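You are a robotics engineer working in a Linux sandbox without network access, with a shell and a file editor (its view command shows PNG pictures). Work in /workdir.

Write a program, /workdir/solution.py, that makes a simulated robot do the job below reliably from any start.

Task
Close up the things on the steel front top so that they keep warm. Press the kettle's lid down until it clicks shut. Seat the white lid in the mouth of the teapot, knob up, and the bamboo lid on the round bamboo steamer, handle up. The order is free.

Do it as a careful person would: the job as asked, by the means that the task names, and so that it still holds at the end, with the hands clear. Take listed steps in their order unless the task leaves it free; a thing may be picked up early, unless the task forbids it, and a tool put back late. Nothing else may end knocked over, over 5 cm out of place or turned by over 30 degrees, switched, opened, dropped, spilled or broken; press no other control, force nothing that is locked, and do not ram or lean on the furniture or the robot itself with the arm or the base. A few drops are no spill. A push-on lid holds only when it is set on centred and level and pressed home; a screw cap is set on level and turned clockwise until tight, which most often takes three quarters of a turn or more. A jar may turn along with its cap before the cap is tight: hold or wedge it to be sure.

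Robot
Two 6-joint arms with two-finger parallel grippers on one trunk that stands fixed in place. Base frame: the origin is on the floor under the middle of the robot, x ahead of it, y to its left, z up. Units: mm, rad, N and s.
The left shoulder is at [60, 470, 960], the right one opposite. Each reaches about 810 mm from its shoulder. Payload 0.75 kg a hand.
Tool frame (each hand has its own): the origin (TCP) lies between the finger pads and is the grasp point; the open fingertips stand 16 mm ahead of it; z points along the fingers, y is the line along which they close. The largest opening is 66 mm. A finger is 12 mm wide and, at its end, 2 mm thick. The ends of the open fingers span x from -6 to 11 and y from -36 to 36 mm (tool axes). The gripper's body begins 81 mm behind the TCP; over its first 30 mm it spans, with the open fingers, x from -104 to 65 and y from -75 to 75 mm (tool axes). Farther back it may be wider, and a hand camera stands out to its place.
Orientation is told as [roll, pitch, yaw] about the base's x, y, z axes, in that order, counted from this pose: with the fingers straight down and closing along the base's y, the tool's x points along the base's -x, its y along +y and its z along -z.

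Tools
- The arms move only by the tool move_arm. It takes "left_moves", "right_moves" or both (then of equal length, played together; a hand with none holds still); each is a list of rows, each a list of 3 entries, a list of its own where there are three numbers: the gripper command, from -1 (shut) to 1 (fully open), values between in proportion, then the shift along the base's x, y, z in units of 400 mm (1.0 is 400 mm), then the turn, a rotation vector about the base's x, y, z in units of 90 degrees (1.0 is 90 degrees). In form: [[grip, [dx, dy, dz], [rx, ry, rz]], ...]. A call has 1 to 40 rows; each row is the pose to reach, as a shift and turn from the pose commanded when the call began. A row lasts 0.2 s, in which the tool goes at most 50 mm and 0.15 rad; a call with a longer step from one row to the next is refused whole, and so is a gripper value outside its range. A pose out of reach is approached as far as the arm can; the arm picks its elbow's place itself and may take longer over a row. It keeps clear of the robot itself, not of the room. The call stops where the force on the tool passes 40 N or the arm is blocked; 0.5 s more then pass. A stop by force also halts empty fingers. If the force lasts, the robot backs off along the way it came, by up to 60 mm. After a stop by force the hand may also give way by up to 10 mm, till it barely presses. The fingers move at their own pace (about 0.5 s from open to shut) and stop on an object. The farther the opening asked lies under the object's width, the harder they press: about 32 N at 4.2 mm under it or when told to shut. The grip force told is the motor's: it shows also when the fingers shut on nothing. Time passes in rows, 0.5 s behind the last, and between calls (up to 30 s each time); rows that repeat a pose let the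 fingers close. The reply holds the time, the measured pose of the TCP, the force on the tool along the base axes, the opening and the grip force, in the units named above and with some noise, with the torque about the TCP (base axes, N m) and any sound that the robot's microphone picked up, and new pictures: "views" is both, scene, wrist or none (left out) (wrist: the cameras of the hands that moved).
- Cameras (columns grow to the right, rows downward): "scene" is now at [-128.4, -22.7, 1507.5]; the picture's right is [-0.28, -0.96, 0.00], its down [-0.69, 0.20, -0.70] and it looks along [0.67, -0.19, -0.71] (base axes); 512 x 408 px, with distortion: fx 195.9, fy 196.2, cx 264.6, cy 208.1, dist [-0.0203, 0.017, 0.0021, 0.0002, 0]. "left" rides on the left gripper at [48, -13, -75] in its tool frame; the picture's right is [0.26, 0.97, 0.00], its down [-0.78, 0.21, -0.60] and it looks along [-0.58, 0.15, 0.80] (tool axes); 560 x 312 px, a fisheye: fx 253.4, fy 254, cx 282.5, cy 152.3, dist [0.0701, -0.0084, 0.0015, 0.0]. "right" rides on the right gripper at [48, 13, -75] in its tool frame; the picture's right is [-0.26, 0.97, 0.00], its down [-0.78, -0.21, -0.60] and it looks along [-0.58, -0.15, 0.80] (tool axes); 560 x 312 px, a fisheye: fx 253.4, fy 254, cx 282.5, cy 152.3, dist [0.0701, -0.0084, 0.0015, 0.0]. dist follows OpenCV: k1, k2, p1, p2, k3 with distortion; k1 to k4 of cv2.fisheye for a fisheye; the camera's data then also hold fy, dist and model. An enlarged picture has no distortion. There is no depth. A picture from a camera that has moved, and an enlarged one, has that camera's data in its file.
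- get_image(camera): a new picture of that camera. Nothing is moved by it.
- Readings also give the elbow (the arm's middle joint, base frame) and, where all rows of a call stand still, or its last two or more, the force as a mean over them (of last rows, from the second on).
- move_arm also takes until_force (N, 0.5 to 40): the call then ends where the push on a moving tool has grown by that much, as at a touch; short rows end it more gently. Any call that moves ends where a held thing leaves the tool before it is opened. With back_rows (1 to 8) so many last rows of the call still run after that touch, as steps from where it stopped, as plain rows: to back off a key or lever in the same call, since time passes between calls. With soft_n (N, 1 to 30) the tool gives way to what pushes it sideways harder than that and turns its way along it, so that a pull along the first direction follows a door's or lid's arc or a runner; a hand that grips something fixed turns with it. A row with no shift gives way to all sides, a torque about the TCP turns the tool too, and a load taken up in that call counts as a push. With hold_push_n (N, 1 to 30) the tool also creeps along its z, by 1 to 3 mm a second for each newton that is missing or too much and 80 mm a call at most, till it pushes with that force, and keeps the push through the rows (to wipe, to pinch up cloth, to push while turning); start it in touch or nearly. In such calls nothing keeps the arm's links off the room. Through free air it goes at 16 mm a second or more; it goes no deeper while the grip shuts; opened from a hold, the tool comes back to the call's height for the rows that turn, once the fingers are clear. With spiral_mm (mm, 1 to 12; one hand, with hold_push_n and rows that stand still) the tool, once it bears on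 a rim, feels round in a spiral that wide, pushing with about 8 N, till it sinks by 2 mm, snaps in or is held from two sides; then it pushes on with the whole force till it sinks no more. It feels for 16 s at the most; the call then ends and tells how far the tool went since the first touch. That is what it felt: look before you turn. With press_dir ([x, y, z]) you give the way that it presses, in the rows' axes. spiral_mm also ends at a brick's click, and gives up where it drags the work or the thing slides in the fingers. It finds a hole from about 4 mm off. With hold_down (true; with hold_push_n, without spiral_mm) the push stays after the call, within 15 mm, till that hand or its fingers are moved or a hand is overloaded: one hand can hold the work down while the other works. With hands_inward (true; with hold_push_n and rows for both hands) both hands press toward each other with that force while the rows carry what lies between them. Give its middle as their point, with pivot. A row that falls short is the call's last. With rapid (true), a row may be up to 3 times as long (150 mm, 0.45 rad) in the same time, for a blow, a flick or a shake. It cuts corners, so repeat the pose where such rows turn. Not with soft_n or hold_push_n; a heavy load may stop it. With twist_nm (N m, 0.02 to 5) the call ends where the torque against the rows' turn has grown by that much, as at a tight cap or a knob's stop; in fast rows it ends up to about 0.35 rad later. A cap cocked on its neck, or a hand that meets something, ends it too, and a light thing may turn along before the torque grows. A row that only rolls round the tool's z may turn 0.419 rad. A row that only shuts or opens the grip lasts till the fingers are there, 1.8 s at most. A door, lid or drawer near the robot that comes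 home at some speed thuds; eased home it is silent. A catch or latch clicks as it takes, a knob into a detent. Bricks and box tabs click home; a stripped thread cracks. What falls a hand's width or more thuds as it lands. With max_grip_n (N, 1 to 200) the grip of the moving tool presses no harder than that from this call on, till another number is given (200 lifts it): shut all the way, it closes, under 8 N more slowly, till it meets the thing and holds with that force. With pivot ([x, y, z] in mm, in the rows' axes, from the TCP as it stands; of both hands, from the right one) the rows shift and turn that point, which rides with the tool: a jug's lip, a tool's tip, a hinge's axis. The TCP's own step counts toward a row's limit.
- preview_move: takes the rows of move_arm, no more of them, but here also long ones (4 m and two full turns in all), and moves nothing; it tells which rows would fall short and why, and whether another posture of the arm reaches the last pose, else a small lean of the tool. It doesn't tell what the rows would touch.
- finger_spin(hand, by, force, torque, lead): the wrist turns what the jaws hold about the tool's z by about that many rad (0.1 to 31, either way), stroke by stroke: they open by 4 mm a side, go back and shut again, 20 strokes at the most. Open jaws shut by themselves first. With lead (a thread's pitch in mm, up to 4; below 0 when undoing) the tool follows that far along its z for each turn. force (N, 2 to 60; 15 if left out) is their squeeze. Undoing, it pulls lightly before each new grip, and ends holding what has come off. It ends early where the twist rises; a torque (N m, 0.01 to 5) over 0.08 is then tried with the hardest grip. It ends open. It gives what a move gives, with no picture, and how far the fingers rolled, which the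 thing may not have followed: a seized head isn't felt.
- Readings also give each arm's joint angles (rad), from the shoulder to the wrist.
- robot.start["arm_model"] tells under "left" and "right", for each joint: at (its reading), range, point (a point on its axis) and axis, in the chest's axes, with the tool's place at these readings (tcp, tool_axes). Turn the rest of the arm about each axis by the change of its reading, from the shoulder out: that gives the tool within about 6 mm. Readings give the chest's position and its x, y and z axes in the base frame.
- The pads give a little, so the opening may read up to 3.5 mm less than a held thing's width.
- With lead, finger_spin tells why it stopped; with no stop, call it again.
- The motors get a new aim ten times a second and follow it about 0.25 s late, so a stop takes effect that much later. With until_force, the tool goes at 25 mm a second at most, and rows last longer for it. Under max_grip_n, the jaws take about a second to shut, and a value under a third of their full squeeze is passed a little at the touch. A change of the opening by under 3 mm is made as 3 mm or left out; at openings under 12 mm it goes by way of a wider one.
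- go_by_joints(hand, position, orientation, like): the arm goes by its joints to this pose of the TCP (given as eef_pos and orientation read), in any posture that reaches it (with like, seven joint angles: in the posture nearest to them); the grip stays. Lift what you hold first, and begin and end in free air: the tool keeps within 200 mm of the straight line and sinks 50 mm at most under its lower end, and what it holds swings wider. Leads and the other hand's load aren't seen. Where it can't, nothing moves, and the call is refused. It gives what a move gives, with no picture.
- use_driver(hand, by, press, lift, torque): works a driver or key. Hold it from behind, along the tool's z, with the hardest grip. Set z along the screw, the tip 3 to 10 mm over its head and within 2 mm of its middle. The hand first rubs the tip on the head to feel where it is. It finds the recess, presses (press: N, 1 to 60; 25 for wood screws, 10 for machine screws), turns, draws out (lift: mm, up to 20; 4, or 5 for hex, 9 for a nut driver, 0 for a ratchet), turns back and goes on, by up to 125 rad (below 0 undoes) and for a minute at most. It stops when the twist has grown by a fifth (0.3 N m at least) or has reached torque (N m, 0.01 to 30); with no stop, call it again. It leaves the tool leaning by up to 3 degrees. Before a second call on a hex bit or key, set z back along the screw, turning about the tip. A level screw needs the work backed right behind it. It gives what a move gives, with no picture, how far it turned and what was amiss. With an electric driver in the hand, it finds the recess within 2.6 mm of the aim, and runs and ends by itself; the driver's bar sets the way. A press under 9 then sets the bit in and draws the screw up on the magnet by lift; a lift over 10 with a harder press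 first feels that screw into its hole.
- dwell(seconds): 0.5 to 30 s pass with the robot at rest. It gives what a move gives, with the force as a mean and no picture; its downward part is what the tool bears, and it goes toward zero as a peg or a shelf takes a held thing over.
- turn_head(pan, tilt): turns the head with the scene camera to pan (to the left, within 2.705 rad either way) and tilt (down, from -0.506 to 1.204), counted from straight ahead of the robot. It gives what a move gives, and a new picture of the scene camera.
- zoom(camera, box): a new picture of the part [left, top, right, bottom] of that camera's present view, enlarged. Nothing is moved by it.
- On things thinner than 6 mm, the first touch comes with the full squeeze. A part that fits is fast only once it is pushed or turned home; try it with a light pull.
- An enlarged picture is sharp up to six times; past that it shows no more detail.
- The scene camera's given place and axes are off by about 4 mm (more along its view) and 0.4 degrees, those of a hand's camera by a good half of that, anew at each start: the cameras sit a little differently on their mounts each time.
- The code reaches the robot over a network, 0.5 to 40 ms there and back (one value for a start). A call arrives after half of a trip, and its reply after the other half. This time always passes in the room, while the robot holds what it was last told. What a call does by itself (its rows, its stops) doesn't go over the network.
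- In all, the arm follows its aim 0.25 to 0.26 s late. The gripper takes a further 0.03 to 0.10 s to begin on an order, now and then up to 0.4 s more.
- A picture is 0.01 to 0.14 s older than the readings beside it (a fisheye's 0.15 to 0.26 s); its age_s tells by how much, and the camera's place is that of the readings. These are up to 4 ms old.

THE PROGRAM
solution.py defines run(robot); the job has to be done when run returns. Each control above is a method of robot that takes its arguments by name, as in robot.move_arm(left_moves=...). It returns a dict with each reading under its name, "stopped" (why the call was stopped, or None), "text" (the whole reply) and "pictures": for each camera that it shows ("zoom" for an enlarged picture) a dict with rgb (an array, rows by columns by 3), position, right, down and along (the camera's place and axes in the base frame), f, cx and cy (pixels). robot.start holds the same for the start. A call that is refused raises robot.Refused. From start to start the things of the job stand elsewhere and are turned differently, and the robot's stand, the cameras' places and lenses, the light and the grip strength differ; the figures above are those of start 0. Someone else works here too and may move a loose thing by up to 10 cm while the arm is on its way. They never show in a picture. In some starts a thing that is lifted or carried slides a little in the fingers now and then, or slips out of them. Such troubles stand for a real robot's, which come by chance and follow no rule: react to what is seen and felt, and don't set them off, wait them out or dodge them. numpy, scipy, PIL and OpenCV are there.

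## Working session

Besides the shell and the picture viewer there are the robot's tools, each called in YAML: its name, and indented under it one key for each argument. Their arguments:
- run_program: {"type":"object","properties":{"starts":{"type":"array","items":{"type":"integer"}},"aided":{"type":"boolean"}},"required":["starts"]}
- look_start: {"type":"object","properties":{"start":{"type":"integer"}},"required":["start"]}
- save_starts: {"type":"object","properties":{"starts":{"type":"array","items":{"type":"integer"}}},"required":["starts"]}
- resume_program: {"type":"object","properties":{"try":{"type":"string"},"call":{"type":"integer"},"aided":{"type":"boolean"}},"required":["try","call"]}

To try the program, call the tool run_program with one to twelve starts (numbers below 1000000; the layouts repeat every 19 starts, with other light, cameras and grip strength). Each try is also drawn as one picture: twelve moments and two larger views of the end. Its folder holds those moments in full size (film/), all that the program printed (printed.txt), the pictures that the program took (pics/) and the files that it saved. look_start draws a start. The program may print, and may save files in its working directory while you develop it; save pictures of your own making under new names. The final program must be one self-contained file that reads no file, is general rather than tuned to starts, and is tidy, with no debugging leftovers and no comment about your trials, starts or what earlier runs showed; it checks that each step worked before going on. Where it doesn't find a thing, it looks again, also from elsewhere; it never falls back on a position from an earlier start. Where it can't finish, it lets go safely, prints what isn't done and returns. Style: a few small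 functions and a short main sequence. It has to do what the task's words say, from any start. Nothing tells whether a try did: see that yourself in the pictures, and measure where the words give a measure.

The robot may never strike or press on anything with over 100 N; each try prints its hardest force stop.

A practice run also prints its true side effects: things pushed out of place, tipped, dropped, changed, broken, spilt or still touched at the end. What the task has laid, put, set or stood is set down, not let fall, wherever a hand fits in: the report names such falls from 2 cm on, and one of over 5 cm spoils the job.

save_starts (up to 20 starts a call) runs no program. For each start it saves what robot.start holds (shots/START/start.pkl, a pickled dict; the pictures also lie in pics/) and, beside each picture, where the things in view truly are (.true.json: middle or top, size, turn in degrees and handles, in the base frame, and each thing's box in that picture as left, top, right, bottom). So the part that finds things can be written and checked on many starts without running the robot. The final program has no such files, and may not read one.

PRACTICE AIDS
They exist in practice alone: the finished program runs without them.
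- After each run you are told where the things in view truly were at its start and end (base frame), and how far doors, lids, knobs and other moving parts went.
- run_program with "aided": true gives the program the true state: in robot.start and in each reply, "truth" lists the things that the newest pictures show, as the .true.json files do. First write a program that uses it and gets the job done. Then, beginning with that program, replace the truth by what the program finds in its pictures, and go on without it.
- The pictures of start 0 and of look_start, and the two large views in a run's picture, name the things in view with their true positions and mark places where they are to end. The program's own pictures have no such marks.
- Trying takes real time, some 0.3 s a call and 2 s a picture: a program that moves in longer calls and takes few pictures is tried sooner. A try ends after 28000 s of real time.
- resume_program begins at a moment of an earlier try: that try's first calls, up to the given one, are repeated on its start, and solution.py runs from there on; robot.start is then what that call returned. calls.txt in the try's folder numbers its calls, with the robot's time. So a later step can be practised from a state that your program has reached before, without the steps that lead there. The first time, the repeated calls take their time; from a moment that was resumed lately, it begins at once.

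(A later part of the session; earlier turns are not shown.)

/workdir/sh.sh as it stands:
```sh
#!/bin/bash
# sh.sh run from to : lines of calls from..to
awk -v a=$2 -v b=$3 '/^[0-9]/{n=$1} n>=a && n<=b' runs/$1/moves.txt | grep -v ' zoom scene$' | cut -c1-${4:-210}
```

```bash
cd /workdir; ./sh.sh 013_start2 13 242 150 | grep -v "turned\| zoom \(left\|right\)$\|get_ \(left\|right\)$" | cut -c1-150 | head -330
```

```text
   # c013 teapot [550.9  90.8 800.5] lean [-0.2 -0.1] m0.70 off guess [0.9 0.8 0.5]
   # c014 teapot lid [430.5 150.6 800.3] lean [ 0. -0.] m0.53 off guess [0.5 0.6 0.3]
   # c015 teapot lid [673.1 105.4 800. ] lean [0. 0.] m0.36 off guess [-1.9 -4.6  0. ]
   # c016 teapot lid [ 679.6 -413.9  800. ] lean [-0.  0.] m0.21 off guess [ 4.6 -3.9  0. ]
   # c017 teapot lid [546.1  85.4 800. ] lean [-0.  0.] m0.21 off guess [ 1.1 -4.6  0. ]
   # c018 teapot lid [558.1  91.6 903.3] lean [1.9 1.4] m0.43 off guess [  4.2   0.8 -10.1]
   # c019 teapot lid [603.8  98.5 859.7] lean [4.  0.3] m0.59 off guess [ 45.7   6.9 -43.7]
   # c020 teapot lid [424.7 148.9 809.2] lean [-0.7 -0.2] m0.94 off guess [-5.8 -1.7  8.9]
21 move L n22 d[ 59.6 -355.3 -106.7] -> [ 348.9 166.2 1040.9] [ 1 -36 -16] F[-5 4 2] w65.6
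22 move L n16 d[ 5.8 0.9 -132.9] -> [355.3 167.8 909.4] [ 0 -35 -15] F[-4 4 3] w65.6
   # c023 teapot lid [410.3 149.5 799.6] lean [1.3 0.8] m0.83 off guess [-14.4   0.6  -9.7]
   # miss [ 55.  -17.3 -54.1]
24 move L n13 d[ 43.7 -14.3 -38.9] -> [399.9 153.1 871.3] [ 1 -35 -15] F[ 1 -2 6] w44.7
   # c025 teapot lid [412.4 151.2 800.3] lean [1.4 0.8] m0.80 off guess [2.1 1.7 0.8]
   # miss [ 12.5  -1.  -15.2]
26 move L n11 d[ 12.5 -1. -15.2] -> [412.2 152. 853.9] [ 0 -34 -15] F[-2 3 3] w44.7
   # c027 teapot lid [413.2 151.5 800.8] lean [1.1 0.9] m0.82 off guess [0.9 0.2 0.5]
   # miss [0.9 0.4 2.6]
28 move L n6 d[-0.2 -0.1 -8.3] -> [413.6 151.6 846.4] [ 0 -34 -15] F[0 0 6] w44.7
   # miss [-0.8  0.7 -1.8]
29 move [teapot lid [420, 149, 820]/0] L n4 d[0. 0. 0.] -> [413.7 151.7 846.1] [ 0 -34 -15] F[ 2 -3 6] w18.7
30 move [teapot lid [433, 147, 820]/0] L n21 d[ 0. 0. 144.7] -> [427.6 146.2 924.9] [ -1 -36 -13] F[ 1 -2 2] w0.0 ['stopped in row 8 (left hand): the 
31 move L n20 d[115.1 -51.8 66.3] -> [545.1 95.1 999.6] [ -1 -35 -14] F[ 3 -1 7] w0.0
32 move L n12 d[ -0. -0. -15.] -> [545.9 93.8 985.2] [ -1 -35 -15] F[ 3 -3 6] w0.0
   # FAKE DROP 8 0 15
33 move L n4 d[0. 0. 0.] -> [546.1 93.6 985.1] [ -1 -35 -15] F[ 8 -7 3] w44.4
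   # RESULT the teapot's lid False
34 move L n17 d[-126.1 0. 124.9] -> [ 419.6 90. 1094.7] [ 0 -34 -15] F[ 10 -14 8] w44.4
35 move L n27 d[-129.6 430. 55.3] -> [ 291.8 524.3 1161.4] [ -1 -10 1] F[11 4 11] w44.4
36 turn pan=-0.1 tilt=0.8
   # c037 teapot [551.   90.8 800.5] lean [-0.3 -0.1] m0.70 off guess [1.  0.8 0.5]
   # c038 teapot lid [443.9 148.  800.4] lean [-0.  0.] m0.49 off guess [-1.1 -2.   0.4]
   # c039 teapot lid [673.  105.5 800. ] lean [0. 0.] m0.36 off guess [-2.  -4.5  0. ]
   # c040 teapot lid [ 679.5 -414.1  800. ] lean [-0. -0.] m0.21 off guess [ 4.5 -4.1  0. ]
   # c041 teapot lid [547.3  84.2 800. ] lean [-0. -0.] m0.21 off guess [ 2.3 -5.8  0. ]
   # c042 teapot lid [561.5  92.3 900.3] lean [1.6 1.3] m0.46 off guess [  7.6   1.5 -13.1]
   # c043 teapot lid [605.8  98.7 858. ] lean [3.8 0.1] m0.61 off guess [ 44.2   6.3 -42.3]
   # c044 teapot lid [438.  146.5 809.1] lean [-0.7 -0.2] m0.93 off guess [-5.8 -1.5  8.7]
45 move L n22 d[ 76.3 -359.8 -121.4] -> [ 363.4 164.9 1038.7] [ 1 -35 -15] F[-8 8 -2] w65.6
46 move L n16 d[ 4.7 -0.4 -130.8] -> [369.5 164.7 910.6] [ 0 -35 -15] F[-4 6 4] w65.6
   # c047 teapot lid [423.6 147.  799.8] lean [1.5 0.9] m0.83 off guess [-14.5   0.5  -9.3]
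   # miss [ 54.3 -16.7 -55.1]
48 move L n13 d[ 43. -13.7 -39.9] -> [413.3 148.9 872.4] [ 0 -35 -15] F[ 0 -1 6] w44.4
   # c049 teapot lid [425.8 148.3 800.6] lean [1.4 1. ] m0.84 off guess [2.2 1.4 0.8]
   # miss [ 12.6   0.5 -16. ]
50 move L n12 d[ 12.6 0.5 -16. ] -> [427. 151.6 857.5] [ 1 -35 -15] F[ 2 -2 6] w44.4
   # c051 teapot lid [426.5 148.6 800.9] lean [1.1 0.8] m0.78 off guess [0.7 0.3 0.2]
   # miss [-0.7 -2.1 -0.9]
52 move L n6 d[ -0.2 -0.2 -11.9] -> [426.3 150.7 845.4] [ 1 -35 -15] F[ 2 -3 6] w44.4
   # miss [-0.2 -1.3 -0.8]
53 move [teapot lid [433, 148, 820]/0] L n4 d[0. 0. 0.] -> [426.1 150.8 844.9] [ 1 -35 -15] F[ 0 -1 6] w18.7
54 move [teapot lid [433, 147, 953]/3] [teapot [541, 92, 859]/0] L n21 d[ 0. 0. 145.9] -> [426.7 148.6 978.8] [ 1 -33 -15] F[ 8 -7 0] w18.7
55 move [teapot lid [539, 94, 968]/1] L n19 d[107.6 -55.7 12.4] -> [ 532.9 95.7 1000.8] [ -1 -35 -15] F[0 1 4] w18.7
   # FAKE DROP 15 5 0
56 move [teapot lid [541, 90, 930]/6] L n4 d[0. 0. 0.] -> [ 533.3 95.3 1000.8] [ -1 -35 -15] F[ 6 -6 3] w44.7
   # RESULT the teapot's lid False
57 move L n17 d[-113.3 0. 109.2] -> [ 421. 94.4 1108.3] [ 0 -35 -15] F[ 4 -4 8] w44.7
58 move L n26 d[-131. 425.6 41.7] -> [ 293.5 520.4 1151.7] [ -1 -10 0] F[11 5 11] w44.7
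59 turn pan=-0.1 tilt=0.8
   # c060 teapot [552.6  89.4 800.4] lean [-0.1 -0.1] m0.43 off guess [-2.4 -0.6  0.4]
   # c061 teapot [ 479.4 -167.7  800. ] lean [ 0. -0.] m0.24 off guess [ 4.4 -2.7  0. ]
   # c062 teapot [ 416.6 -353.1  800. ] lean [-0. -0.] m0.26 off guess [ 1.6 -3.1  0. ]
   # c063 teapot [660.1 372.4 800. ] lean [0. 0.] m0.18 off guess [-4.9 -2.6  0. ]
   # c064 teapot lid [ 679.5 -414.   800. ] lean [-0. -0.] m0.21 off guess [ 4.5 -4.   0. ]
   # c065 teapot lid [544.5  88.6 800. ] lean [ 0. -0.] m0.22 off guess [-0.5 -1.4  0. ]
   # c066 teapot lid [624.5   6.5 800. ] lean [-0.1 -0.1] m0.24 off guess [4.5 1.5 0. ]
   # c067 teapot lid [ 677.  -347.7  800.1] lean [-0. -0.] m0.17 off guess [ 7.  -7.7  0.1]
   # c068 teapot lid [552.   93.2 911.9] lean [-0.1 -4.8] m0.59 off guess [-3.6  3.9 -1.5]
   # c069 teapot lid [552.6  93.3 911.4] lean [-0.2 -4.8] m0.57 off guess [ 0.6  0.  -0.4]
   # c070 teapot lid [627.4   6.4 794.9] lean [-5.1  2. ] m0.27 off guess [ 2.9 -0.1 -5.1]
71 move L n25 d[ 188.9 -416.8 -111.7] -> [ 473.3 102.5 1036.9] [ 7 -34 -19] F[-12 12 -4] w65.6
72 move L n13 d[ 9.1 1.1 -26.2] -> [ 486.3 104.4 1014.1] [ 5 -34 -17] F[ 2 -2 7] w65.6
   # c073 teapot lid [534.   90.1 909.4] lean [ 2.  -4.5] m0.64 off guess [-18.6  -3.2  -2. ]
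   # miss [ 48.3 -18.4 -49.1]
74 move L n14 d[ 37. -16.6 -33.9] -> [522.4 87.2 979.5] [ 6 -34 -19] F[0 1 4] w44.7
   # c075 teapot lid [535.2  92.  909.7] lean [ 2.2 -4.2] m0.62 off guess [1.1 1.9 0.3]
   # miss [ 13.4   0.9 -14.2]
76 move L n12 d[ 13.4 0.9 -14.2] -> [534.7 89.1 965.2] [ 6 -34 -19] F[ 2 -2 7] w44.7
   # c077 teapot lid [535.6  92.7 910.6] lean [ 2.6 -4.5] m0.64 off guess [0.5 0.8 1. ]
   # miss [ 1.9 -0.5  1. ]
78 move L n6 d[-0.4 0.8 -9.9] -> [535.1 87.9 955.6] [ 6 -34 -19] F[ 2 -3 7] w44.7
   # miss [ 1.   1.6 -1.4]
79 move [teapot [542, 92, 859]/0] L n4 d[0. 0. 0.] -> [536. 89.2 955. ] [ 6 -34 -19] F[0 0 7] w18.7
80 move [teapot lid [542, 88, 957]/2] L n14 d[ 0. 0. 35.7] -> [537.3 89.2 987.4] [ 0 -35 -14] F[0 2 2] w18.5
81 move [teapot lid [555, 89, 962]/2] L n12 d[14.2 0.5 3.7] -> [551. 90.4 991.7] [ 0 -35 -15] F[ 4 -3 6] w18.5
82 move [teapot lid [555, 89, 959]/2] R n27 d[ 133.5 496.4 -126.4] -> [ 416.9 -23.7 1018.4] [ 0 -42 49] F[-12 -14 -5] w66.0
   # c083 teapot [538.5  95.3 800. ] lean [0.3 1.5] m0.52 off guess [-14.1   5.9  -0.4]
   # c084 teapot [540.2  94.9 805.4] lean [-2.4  0.1] m0.67 off guess [ 1.7 -0.4  5.4]
85 zoom [teapot lid [555, 89, 958]/2] right
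   # c085 teapot lid [547.   97.1 945.8] lean [-0.5 -1. ] m0.72 off guess [ 9.   1.1 -1.7]
   # c085 teapot [540.2  94.9 805.2] lean [-2.3  0.1] m0.64 off guess [-0.1 -0.  -0.1]
   # off [12.6  2.1 29.7] lean [1.1 1.8 0. ] TRUE [13.  1. 29.] tilt 2
86 move [teapot lid [543, 87, 950]/1] L n14 d[-13.2 -1.4 -12.7] -> [537.6 89.5 980. ] [ -1 -37 -14] F[-3 4 3] w18.5
   # c087 teapot lid [535.9  93.4 937.2] lean [-2.6  0.1] m0.74 off guess [ 1.1 -2.1  3.1]
   # c087 teapot [540.1  94.7 805.3] lean [-2.4  0.1] m0.68 off guess [-0.  -0.2  0. ]
   # off [ 1.2 -1.5 21.5] lean [-0.1 -0.2 -0. ] TRUE [ 1. -1. 21.] tilt 1
88 move [teapot lid [543, 87, 949]/1] L n12 d[-1. 1.5 -4.1] -> [537.3 89.9 979.1] [ -1 -37 -14] F[ 4 -2 6] w18.5
   # c089 teapot lid [536.4  93.6 936.5] lean [-2.8  0.1] m0.69 off guess [ 0.8 -0.1  0.2]
   # c089 teapot [540.1  94.6 805.3] lean [-2.4  0.1] m0.68 off guess [-0.  -0.1  0.1]
   # off [ 1.7 -1.1 20.7] lean [-0.1 -0.4 -0. ] TRUE [ 1. -1. 20.] tilt 1
90 move [teapot lid [540, 90, 945]/1] L n12 d[-1.6 1.1 -3.3] -> [534.7 92.3 974.8] [ -1 -37 -15] F[ 3 -3 7] w18.5
   # c091 teapot lid [533.8  96.5 931.8] lean [-2.8  0.4] m0.71 off guess [-0.   0.4 -0.4]
   # c091 teapot [540.1  94.4 805.2] lean [-2.3  0.1] m0.69 off guess [-0.  -0.1 -0.1]
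   # off [-1.1  1.8 16.3] lean [-0.3 -0.4 -0. ] TRUE [-2.  2. 16.] tilt 1
92 move [teapot lid [542, 88, 945]/1] L n12 d[ 1. -1.8 1.3] -> [536.1 90.7 974.7] [ -1 -37 -14] F[-4 4 2] w18.5
   # c093 teapot lid [535.3  95.1 931.8] lean [-3.   0.3] m0.71 off guess [0.1 0.2 0. ]
   # c093 teapot [540.1  94.5 805.1] lean [-2.3  0.1] m0.68 off guess [ 0.   0.  -0.1]
   # off [ 0.4  0.4 16.3] lean [-0.2 -0.7 -0. ] TRUE [ 0.  0. 16.] tilt 1
94 move [teapot lid [542, 87, 929]/0] L n10 d[ -0. -0. -20.3] -> [536.5 89.9 958.8] [ -1 -38 -14] F[0 1 8] w18.5
   # c095 teapot lid [536.4  94.3 915.8] lean [-1.9  0.5] m0.58 off guess [ 0.7 -0.  -0. ]
   # c095 teapot [540.4  94.8 804.7] lean [-2.5 -0.1] m0.69 off guess [ 0.3  0.3 -0.4]
   # off [ 0.9 -0.4  0.7] lean [-0.6  0.6 -0. ] TRUE [ 0. -1.  0.] tilt 0
96 move [teapot lid [544, 85, 929]/0] L n8 d[0. 0. 0.] -> [538.5 87.7 958.5] [ -1 -39 -14] F[ 5 -5 17] w18.5 hold_push_n=12 press_dir=[0, 0, -1]
97 move [teapot lid [543, 86, 929]/0] L n4 d[0. 0. 0.] -> [538.6 87.9 958.8] [ -1 -39 -14] F[ 0 -1 0] w39.6
98 move L n16 d[-15. 4.4 44.5] -> [521.2 92.2 987.6] [ -1 -37 -15] F[-6 6 1] w39.6
   # c099 teapot lid [537.1  91.7 916.3] lean [-1.5  0.5] m0.76 off guess [ 0.7 -2.6  0.5]
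   # c099 teapot [540.5  94.6 805. ] lean [-2.4 -0.1] m0.68 off guess [ 0.1 -0.2  0.3]
   # off [ 1.3 -2.7  0.8] lean [-0.6  0.9 -0. ] TRUE [ 1. -2.  0.] tilt 0
100 move R n15 d[ 0. 0. 91.6] -> [ 424. -21.8 1116.2] [ 0 -43 49] F[4 4 7] w66.0
101 move R n29 d[-134. -498.2 33.8] -> [ 291.5 -520.6 1149.9] [ 0 -10 0] F[ 8 -3 10] w66.0
   # RESULT the teapot's lid True
102 move L n17 d[-101.2 0. 122.4] -> [ 421.5 90.4 1104.1] [ 0 -36 -15] F[ 7 -9 8] w39.6
103 move L n27 d[-131.5 429.6 45.9] -> [ 292.3 524.1 1155.4] [ -1 -10 1] F[10 4 10] w39.6
104 turn pan=-0.1 tilt=0.8
   # c105 bamboo steamer [ 472.3 -139.4  801. ] lean [-0.5 -0.2] m0.57 off guess [2.3 0.6 1. ]
   # c106 steamer lid [ 439.4 -398.7  800.6] lean [-0.5  0. ] m0.96 off guess [-0.6  1.3  0.6]
107 move R n23 d[ 141.3 68.4 -109.9] -> [ 427.8 -451.6 1038.2] [ 0 -21 83] F[-14 2 -6] w66.0
108 move R n15 d[ 5. -0.6 -108.8] -> [ 431.6 -453.9 932.9] [ -1 -20 85] F[-2 -1 4] w66.0
   # c109 steamer lid [ 428.7 -402.3  799.7] lean [-1.7  0.9] m0.81 off guess [-10.7  -3.5  -0.8]
   # miss [ -4.7  53.5 -63.4]
110 move R n13 d[ -5.9 44.5 -45.6] -> [ 428.3 -409.1 886.8] [ -1 -20 84] F[2 0 5] w45.1
   # c111 steamer lid [ 428.8 -400.9  800.3] lean [-2.   0.6] m0.63 off guess [0.1 1.4 0.5]
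   # miss [ -1.6   9.8 -16.8]
112 move R n10 d[ -1.6 9.8 -16.8] -> [ 426.7 -399.1 872.7] [ -1 -20 84] F[ 4 -1 7] w45.1
   # c113 steamer lid [ 429.  -400.9  800.5] lean [-1.8  0.5] m0.59 off guess [ 0.2 -0.1  0.3]
   # miss [ 0.4 -0.4 -2.4]
114 move R n7 d[ 0.4 -0.1 -13.4] -> [ 426.6 -398.6 859.1] [ -1 -20 84] F[ 3 -1 6] w45.1
   # miss [ 0.9 -1.  -0.8]
115 move [steamer lid [426, -399, 826]/0] R n4 d[0. 0. 0.] -> [ 426.4 -398.6 858.7] [ -1 -20 84] F[-2 -1 6] w7.5
116 move [steamer lid [430, -405, 826]/0] R n16 d[ 0. 0. 98.1] -> [ 440.3 -402.8 944.4] [ -3 -20 85] F[-2 -1 -2] w0.0 ['stopped in row 7 (right hand):
117 move R n17 d[ 14.3 115.1 13.3] -> [ 455.6 -285.9 963.3] [ -1 -20 39] F[-1 1 3] w0.0
   # FAKE DROP 150 0 0
118 move R n4 d[0. 0. 0.] -> [ 455.4 -286.2 962.8] [ -1 -20 39] F[2 2 6] w45.5
   # RESULT the steamer's lid False
119 move R n15 d[-35.4 0. 147.2] -> [ 423.7 -287.6 1103. ] [ -1 -19 39] F[12 4 7] w45.5
120 move R n19 d[-133.7 -232.4 47. ] -> [ 289.1 -520. 1154.5] [ 0 -10 0] F[ 8 -4 10] w45.5
121 turn pan=-0.1 tilt=0.8
   # c122 bamboo steamer [ 472.3 -139.4  801. ] lean [-0.5 -0.2] m0.57 off guess [2.3 0.6 1. ]
   # c123 steamer lid [ 442.7 -405.1  800.5] lean [-0.4  0. ] m0.95 off guess [-2.3 -0.1  0.5]
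124 move R n22 d[ 143.2 62. -114.5] -> [ 429.1 -456.8 1038.8] [ 1 -21 79] F[-14 2 -8] w66.0
125 move R n15 d[ 3.2 -1.2 -109.4] -> [ 432.4 -459. 932.8] [ -1 -20 80] F[-1 -1 4] w66.0
   # c126 steamer lid [ 431.5 -408.8  799.7] lean [-1.7  0.9] m0.81 off guess [-11.1  -3.7  -0.9]
   # miss [ -2.6  52.1 -63.4]
127 move R n13 d[ -4.5 43.2 -45.6] -> [ 428.5 -416. 886.8] [ -1 -20 81] F[ 4 -1 6] w45.1
   # c128 steamer lid [ 432.  -407.5  800.2] lean [-1.9  0.7] m0.67 off guess [0.5 1.3 0.6]
   # miss [  1.6  10.1 -16.8]
129 move R n10 d[ 1.6 10.1 -16.8] -> [ 429.9 -405.6 871.5] [ 0 -20 80] F[3 0 6] w45.1
   # c130 steamer lid [ 431.7 -407.8  800.6] lean [-1.9  0.4] m0.62 off guess [-0.3 -0.3  0.3]
   # miss [-0.2 -0.9 -1.2]
131 move R n7 d[ 0.4 -0.1 -12.2] -> [ 430.9 -405.3 859.1] [ 0 -20 80] F[ 0 -1 6] w45.1
   # miss [-0.8 -1.3 -0.8]
132 move [steamer lid [431, -405, 826]/0] R n4 d[0. 0. 0.] -> [ 431.4 -405.4 858.4] [ 0 -20 80] F[-3 0 5] w7.5
133 move [steamer lid [430, -407, 922]/1] R n16 d[ 0. 0. 98.4] -> [ 430.8 -406.1 955.5] [ 0 -20 80] F[5 0 6] w7.5
134 move [steamer lid [472, -204, 922]/2] R n24 d[ 42.7 206.5 2.3] -> [ 472.3 -199.2 957. ] [ -1 -20 39] F[2 2 5] w7.5
   # FAKE DROP 60 10 0
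135 move [steamer lid [475, -208, 897]/0] R n4 d[0. 0. 0.] -> [ 472. -199. 956.] [ -1 -20 39] F[-1 0 3] w45.3
   # RESULT the steamer's lid False
136 move R n16 d[-52. 0. 154.] -> [ 425.1 -198.8 1101.2] [ -1 -18 39] F[14 11 9] w45.3
137 move R n22 d[-135.1 -321.2 48.8] -> [ 288.8 -518.9 1161. ] [ 0 -11 0] F[ 8 -4 11] w45.3
138 turn pan=-0.1 tilt=0.8
   # c139 bamboo steamer [ 472.6 -139.4  800.4] lean [-0.3 -0.2] m0.39 off guess [2.6 0.6 0.4]
   # c140 bamboo steamer [560.6 287.7 800.1] lean [-0.   0.1] m0.16 off guess [-19.4  -7.3   0.1]
   # c141 bamboo steamer [ 533.3 -216.   799.9] lean [0.1 0. ] m0.15 off guess [-1.7  9.  -0.1]
   # c142 bamboo steamer [ 416.2 -127.6  799.9] lean [-0.1  0. ] m0.18 off guess [-3.8  2.4 -0.1]
   # c143 steamer lid [ 528.6 -151.9  799.9] lean [ 0.  -0.1] m0.41 off guess [ 3.6 -1.9 -0.1]
   # c144 steamer lid [ 571.4 -226.4  800.1] lean [-0.  0.] m0.30 off guess [-3.6 13.6  0.1]
   # c145 steamer lid [ 467.5 -138.4  799.7] lean [-0.1 -0. ] m0.47 off guess [-2.5  1.6 -0.3]
   # c146 steamer lid [597.9 120.7 800. ] lean [-0. -0.] m0.18 off guess [-12.1   0.7  -0. ]
   # c147 steamer lid [ 488.7 -208.3  870.7] lean [-1.1 -0.1] m0.89 off guess [  1.1 -68.9   3.3]
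   # c148 steamer lid [ 487.2 -208.2  871.9] lean [-0.9 -0.1] m0.90 off guess [-1.5  0.2  1.2]
   # c149 steamer lid [ 471.6 -139.5  775.3] lean [8.5 1.4] m0.49 off guess [  4.1  -1.2 -24.4]
150 move R n21 d[ 155.1 276. -121. ] -> [ 440.5 -244.7 1035.5] [ -1 -21 40] F[-10 -4 -4] w66.0
151 move R n12 d[ 3.4 1.8 -35.4] -> [ 445.8 -243.8 1006.5] [ -1 -21 40] F[4 1 8] w66.0
   # c152 steamer lid [ 474.8 -205.6  873.7] lean [-1.8  0.2] m0.73 off guess [-12.4   2.6   1.8]
   # miss [ 27.6  39.1 -63. ]
153 move R n13 d[ 20.2 33.2 -45.3] -> [ 465.3 -209.8 960.8] [ 0 -20 40] F[-1 -1 4] w45.1
   # c154 steamer lid [ 474.8 -205.1  873.4] lean [-1.5  0.4] m0.59 off guess [ 0.   0.4 -0.3]
   # miss [  8.4   5.7 -17.6]
155 move R n12 d[ 8.4 5.7 -17.6] -> [ 474.3 -203. 942.2] [ -1 -21 40] F[4 1 6] w45.1
   # c156 steamer lid [ 474.4 -205.5  873.3] lean [-1.8  0.3] m0.54 off guess [-0.4 -0.4 -0.1]
   # miss [-1.3 -1.6  0.9]
157 move R n6 d[ 0.3 -0.1 -10.1] -> [ 474.2 -202.3 931.9] [ -1 -21 40] F[4 3 5] w45.1
   # miss [-0.8 -2.3 -0.8]
158 move [steamer lid [474, -207, 897]/0] R n4 d[0. 0. 0.] -> [ 474.7 -202.3 931.7] [ -1 -21 40] F[2 1 6] w7.5
159 move [steamer lid [472, -209, 922]/1] R n13 d[ 0. 0. 25.1] -> [ 473.4 -205. 957.1] [ 0 -20 40] F[4 2 6] w7.5
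160 move [steamer lid [472, -153, 919]/1] R n14 d[-0.1 56.2 0.1] -> [ 472.9 -147.9 953.7] [ 0 -20 38] F[3 2 6] w7.5
161 move [steamer lid [474, -153, 911]/1] R n12 d[ -0. -0. -10.] -> [ 474.4 -148.3 946. ] [ 0 -20 39] F[4 2 4] w7.5
   # FAKE DROP 10 0 10
162 move [steamer lid [471, -152, 895]/7] R n4 d[0. 0. 0.] -> [ 473.8 -148. 945.1] [ 0 -20 39] F[5 2 6] w45.3
   # RESULT the steamer's lid False
163 move R n17 d[-53.8 0. 164.9] -> [ 423.2 -144.6 1103.6] [ 0 -19 39] F[8 7 8] w45.3
164 move R n24 d[-133.2 -375.4 46.4] -> [ 291.3 -523.3 1156.3] [ 0 -10 0] F[ 8 -3 11] w45.3
165 turn pan=-0.1 tilt=0.8
   # c166 bamboo steamer [ 529.2 -166.3  799.9] lean [-0.   0.1] m0.26 off guess [-0.8 -1.3 -0.1]
   # c167 bamboo steamer [ 472.5 -139.3  799.9] lean [-0.2 -0.1] m0.38 off guess [-7.5  5.7 -0.1]
   # c168 bamboo steamer [558.8 286.9 800.2] lean [0. 0.] m0.18 off guess [-21.2  -8.1   0.2]
   # c169 bamboo steamer [604.5 120.4 800. ] lean [-0.1  0. ] m0.13 off guess [-0.5  0.4  0. ]
   # c170 steamer lid [ 576.1 -179.5  800.2] lean [-0. -0.] m0.33 off guess [ 6.1 -4.5  0.2]
   # c171 steamer lid [ 467.2 -138.5  799.8] lean [-0.1  0. ] m0.43 off guess [-2.8  1.5 -0.2]
   # c172 steamer lid [ 528.4 -152.1  800.1] lean [ 0.  -0.1] m0.44 off guess [8.4 2.9 0.1]
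   # c173 steamer lid [598.6 120.6 800. ] lean [-0. -0.] m0.17 off guess [-11.4   0.6  -0. ]
   # c174 steamer lid [ 485.8 -153.6  870. ] lean [-5.   4.7] m0.89 off guess [ -1.7 -14.3   3.1]
   # c175 steamer lid [ 485.5 -153.7  869.8] lean [-5.4  4.7] m0.92 off guess [-0.3 -0.2 -0.2]
   # c176 steamer lid [ 510.8 -156.7  797.3] lean [11.8  0.9] m0.47 off guess [-17.6  -4.6  -2.8]
177 move R n23 d[ 140.9 345.6 -116.3] -> [ 425.2 -179. 1037.9] [ -8 -21 43] F[-13 -10 -6] w66.0
178 move R n13 d[ 7. 1.3 -41.3] -> [ 434.8 -177.1 999.9] [ -7 -22 42] F[3 2 7] w66.0
   # c179 steamer lid [ 472.  -149.4  871.9] lean [-6.2  4.6] m0.70 off guess [-13.5   4.3   2.1]
   # miss [ 30.4  33.9 -58.9]
180 move R n13 d[ 21.7 29.5 -41.3] -> [ 457.8 -145.8 958.4] [ -8 -21 43] F[3 2 6] w45.1
   # c181 steamer lid [ 472.  -149.5  871.5] lean [-6.   4.9] m0.58 off guess [ 0.  -0.1 -0.4]
   # miss [  7.7   2.8 -17.7]
182 move R n12 d[ 7.7 2.8 -17.7] -> [ 464.1 -144. 942.1] [ -7 -21 42] F[3 1 6] w45.1
   # c183 steamer lid [ 471.7 -150.   871.7] lean [-6.2  4.7] m0.56 off guess [-0.3 -0.5  0.2]
   # miss [ 0.8  0.3 -1.3]
184 move R n7 d[ 1.3 -1. -12.2] -> [ 463.4 -144.3 929.8] [ -7 -21 43] F[3 3 6] w45.1
   # miss [ 2.8 -0.4 -0.8]
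185 move [steamer lid [470, -150, 895]/6] [bamboo steamer [460, -139, 836]/0] R n4 d[0. 0. 0.] -> [ 463.7 -144.9 928.5] [ -7 -21 43] F[5 3 7] w7.5
186 move [steamer lid [469, -149, 922]/1] R n13 d[ 0. 0. 28.3] -> [ 466.4 -146.4 956.4] [ 0 -20 40] F[4 3 6] w7.5
187 move [steamer lid [476, -142, 922]/1] R n12 d[6.8 7.7 0.3] -> [ 473.2 -139.3 956.4] [ 0 -20 39] F[3 2 5] w7.5
188 move [steamer lid [475, -142, 920]/1] L n26 d[ 3.8 -470.6 -131.5] -> [ 291. 54.4 1022.5] [ 0 -43 -56] F[-5 9 -1] w65.6
   # c189 bamboo steamer [ 454.1 -144.1  806.8] lean [0.5 1. ] m0.60 off guess [-18.4  -4.8   6.9]
   # c190 bamboo steamer [ 455.2 -143.9  807.7] lean [0.1 1.3] m0.69 off guess [1.1 0.2 0.9]
191 zoom [steamer lid [475, -142, 919]/1] left
   # c191 steamer lid [ 469.8 -144.9  901.4] lean [1.1 1.7] m0.67 off guess [15.7 -0.2 -4.1]
   # c191 bamboo steamer [ 455.2 -143.9  807.7] lean [0.2 1.3] m0.71 off guess [-0.  0. -0.]
   # off [14.3 -3.1 30.2] lean [-0.4  0.9 -0. ] TRUE [15. -3. 30.] tilt 1
192 move [steamer lid [461, -138, 909]/1] R n14 d[-14.4 2.8 -13.7] -> [ 458.4 -135.2 943.4] [ 0 -20 39] F[4 2 6] w7.5
   # c193 steamer lid [ 456.8 -140.9  891.1] lean [0.6 1.5] m0.67 off guess [ 1.9 -0.   2.8]
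   # c193 bamboo steamer [ 455.3 -143.5  808. ] lean [0.1 1.4] m0.66 off guess [0.1 0.4 0.3]
   # off [ 1.5  0.7 19.7] lean [-0.1  0.5 -0. ] TRUE [ 1.  1. 20.] tilt 1
194 move [steamer lid [461, -136, 889]/0] R n12 d[-1.5 -0.7 -3.2] -> [ 456. -134.1 939.6] [ 0 -20 39] F[-4 -4 -1] w0.0 ['stopped in row 10 (right hand
195 move L n13 d[ 0. 0. 87.5] -> [ 292.6 54.9 1119.5] [ 0 -44 -56] F[1 0 7] w65.6
196 move L n26 d[ -2.6 465.1 30.5] -> [ 294.2 518.9 1145.8] [ 0 -9 0] F[10 5 11] w65.6
   # RESULT the steamer's lid False
197 move R n17 d[-36. 0. 170.4] -> [ 424.9 -129.7 1108.3] [ 0 -20 39] F[12 10 10] w0.0
198 move R n24 d[-134.9 -390.3 41.7] -> [ 288.1 -524.7 1160.5] [ 1 -11 0] F[ 7 -5 10] w0.0
199 turn pan=-0.1 tilt=0.8
   # c200 bamboo steamer [ 472.2 -138.2  800.5] lean [ 0.1 -0. ] m0.34 off guess [ 2.2 -3.2  0.5]
   # c201 bamboo steamer [559.4 287.1 800.2] lean [0.  0.1] m0.17 off guess [-20.6  -7.9   0.2]
   # c202 bamboo steamer [612.5  98.4 799.9] lean [ 0.1 -0. ] m0.12 off guess [-2.5 -1.6 -0.1]
   # c203 bamboo steamer [706.6 126.3 800. ] lean [0.1 0. ] m0.13 off guess [ 6.6 -3.7 -0. ]
   # c204 steamer lid [ 545.6 -143.5  800.1] lean [-0.1  0. ] m0.34 off guess [0.6 1.5 0.1]
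   # c205 steamer lid [ 467.5 -137.5  799.7] lean [-0.1  0. ] m0.45 off guess [-2.5 -2.5 -0.3]
   # c206 steamer lid [595.6 120.8 799.9] lean [0. 0.] m0.18 off guess [-14.4   0.8  -0.1]
   # c207 steamer lid [583.  296.1 800. ] lean [0. 0.] m0.21 off guess [-7.  -3.9 -0. ]
   # c208 steamer lid [ 471.1 -135.5  865.6] lean [-1.4 -0.8] m0.74 off guess [-16.1   2.7  -1.9]
   # c209 steamer lid [ 471.2 -135.9  865.3] lean [-1.4 -0.7] m0.77 off guess [ 0.  -0.4 -0.3]
   # c210 steamer lid [ 475.7 -139.1  788.4] lean [-0.4 -0.2] m0.54 off guess [  8.2  -1.6 -11.3]
211 move R n23 d[ 136.5 355.6 -120.5] -> [ 420. -169. 1035.] [ -1 -21 36] F[-12 -9 -4] w65.6
212 move R n13 d[ 4.6 -0.1 -42.3] -> [ 429.8 -168.2 998.2] [ 0 -22 36] F[ 0 -2 3] w65.6
   # c213 steamer lid [ 460.4 -132.1  865.7] lean [-1.3 -0.2] m0.75 off guess [-10.8   3.8   0.4]
   # miss [ 29.7  36.3 -62.7]
214 move R n13 d[ 21.9 30.8 -45.1] -> [ 450.7 -137.9 952.2] [ 0 -22 36] F[3 2 6] w44.7
   # c215 steamer lid [ 460.2 -132.4  865.6] lean [-1.3 -0. ] m0.59 off guess [-0.2 -0.3 -0.1]
   # miss [  8.6   5.9 -16.8]
216 move R n12 d[ 8.6 5.9 -16.8] -> [ 457.5 -133.2 932.2] [ 0 -21 36] F[-7 -6 0] w44.7
217 move R n12 d[1.8 1.2 3.2] -> [ 459.7 -131.6 937. ] [ 0 -22 36] F[-4 -4 2] w44.7
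   # c218 steamer lid [ 460.1 -133.1  865.3] lean [-1.6 -0.2] m0.55 off guess [-0.  -0.6 -0.3]
   # miss [-0.7 -1.3 -1.9]
219 move R n7 d[ 0.4 0. -12.8] -> [ 459.8 -131.3 926.7] [ 0 -22 36] F[4 3 7] w44.7
   # miss [-0.5 -1.5 -3.6]
220 move R n4 d[0. 0. 0.] -> [ 460.2 -131.1 926.6] [ 0 -22 36] F[-5 -5 1] w7.7
221 move [steamer lid [460, -136, 918]/2] [bamboo steamer [461, -138, 836]/0] R n14 d[ 0. 0. 30.2] -> [ 460.8 -130.7 955.3] [ 0 -20 36] F[-2 -2 3] w7.
222 move [steamer lid [472, -144, 919]/2] R n12 d[12.1 -7. 2. ] -> [ 472.3 -138.9 956.5] [ 0 -20 39] F[3 2 5] w7.7
223 move [steamer lid [471, -144, 917]/2] L n25 d[ 1.8 -464.3 -121.4] -> [ 290.1 59.6 1022.2] [ 1 -43 -56] F[-7 12 -2] w65.6
   # c224 bamboo steamer [ 454.9 -143.1  806.7] lean [0.5 1. ] m0.58 off guess [-17.4  -4.9   6.3]
   # c225 bamboo steamer [ 456.  -142.8  807.8] lean [0.1 1.3] m0.66 off guess [1.1 0.3 1. ]
226 zoom [steamer lid [471, -144, 916]/2] left
   # c226 steamer lid [ 464.9 -147.9  898.3] lean [1.5 2.7] m0.63 off guess [10.6 -3.5 -6.7]
   # c226 bamboo steamer [ 455.7 -142.9  807.7] lean [0.1 1.3] m0.68 off guess [-0.3 -0.1 -0.1]
   # off [ 9. -7. 27.] lean [-1.4  1.4 -0. ] TRUE [10. -6. 27.] tilt 2
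227 move [steamer lid [464, -138, 905]/0] R n13 d[-10.2 5.6 -10.7] -> [ 464. -133.3 942.6] [ 0 -22 39] F[-4 -4 -1] w7.7
   # c228 steamer lid [ 459.6 -141.4  886.9] lean [0.  1.5] m0.72 off guess [ 1.8 -0.4  2.5]
   # c228 bamboo steamer [ 455.8 -142.8  808. ] lean [0.1 1.3] m0.64 off guess [0.1 0.1 0.4]
   # off [ 3.7 -0.5 15.3] lean [-0.1 -0.   0. ] TRUE [ 3.  0. 16.] tilt 0
229 move [steamer lid [460, -136, 911]/0] R n12 d[-3.7 0.5 1.1] -> [ 459.2 -131.4 949. ] [ 0 -22 39] F[4 2 5] w7.7
   # c230 steamer lid [ 455.2 -138.7  893.2] lean [-0.2  1.1] m0.66 off guess [ 0.4  0.9 -0.1]
   # c230 bamboo steamer [ 455.8 -142.7  808.2] lean [0.  1.3] m0.65 off guess [-0.   0.1  0.1]
   # off [-0.7  2.  21.6] lean [ 0.2 -0.2  0. ] TRUE [-1.  2. 22.] tilt 0
231 move [steamer lid [461, -139, 904]/0] R n12 d[ 0.7 -2.1 -5.1] -> [ 460.1 -134.5 942. ] [ 0 -22 39] F[4 1 5] w7.7
   # c232 steamer lid [ 456.2 -142.2  886.3] lean [-0.2  1.4] m0.73 off guess [ 0.  -0.4  0.1]
   # c232 bamboo steamer [ 455.9 -142.7  808.2] lean [0.  1.4] m0.64 off guess [ 0. -0.  0.]
   # off [ 0.2 -1.4 14.6] lean [-0.1 -0.2  0. ] TRUE [ 0. -1. 15.] tilt 0
233 move [steamer lid [460, -139, 889]/0] R n10 d[ -0. -0. -18.6] -> [ 459.8 -134.6 926.5] [ 0 -22 39] F[ 6 3 10] w7.7
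   # c234 steamer lid [ 455.2 -140.4  871.6] lean [0.2 1.7] m0.77 off guess [-0.7  1.9  0.8]
   # c234 bamboo steamer [ 456.3 -142.3  808.4] lean [-0.   1.4] m0.57 off guess [0.4 0.4 0.2]
   # off [-1.1  0.4 -0.3] lean [-0.3  0.3 -0. ] TRUE [-1. -1.  0.] tilt 0
235 move [steamer lid [462, -137, 889]/0] [bamboo steamer [462, -137, 836]/0] R n8 d[0. 0. 0.] -> [ 461.8 -133. 925.8] [ 0 -23 39] F[ 3 2 16] w7.7 hol
236 move [steamer lid [464, -140, 889]/0] R n4 d[0. 0. 0.] -> [ 459.2 -131.1 922.7] [ 0 -23 39] F[1 2 9] w39.4
237 move [steamer lid [464, -141, 889]/0] R n16 d[-7.6 -6.2 48. ] -> [ 451.3 -141.1 965.2] [ 0 -22 39] F[2 2 5] w39.6
   # c238 steamer lid [ 459.1 -143.5  871. ] lean [-0.4  1.7] m0.80 off guess [ 3.9 -3.1 -0.6]
   # c238 bamboo steamer [ 457.7 -141.7  808.3] lean [-0.   1.4] m0.60 off guess [ 1.5  0.6 -0.1]
   # off [ 1.4 -3.3 -0.9] lean [-0.3 -0.4  0. ] TRUE [ 2. -4.  0.] tilt 0
239 move L n13 d[ 0. 0. 87.8] -> [ 290.9 55.1 1115.9] [ 0 -44 -56] F[ 2 -2 7] w65.6
240 move L n26 d[ -0.9 464.9 34.1] -> [ 292.8 520.8 1146.7] [ 0 -9 0] F[12 3 10] w65.6
   # RESULT the steamer's lid True
241 move R n16 d[-31.3 0. 144.8] -> [ 422.9 -139.6 1103.7] [ 0 -21 39] F[8 8 9] w39.6
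242 move R n24 d[-132.9 -380.4 46.3] -> [ 289.2 -520.5 1155.1] [ 0 -10 0] F[ 8 -4 10] w39.6
```

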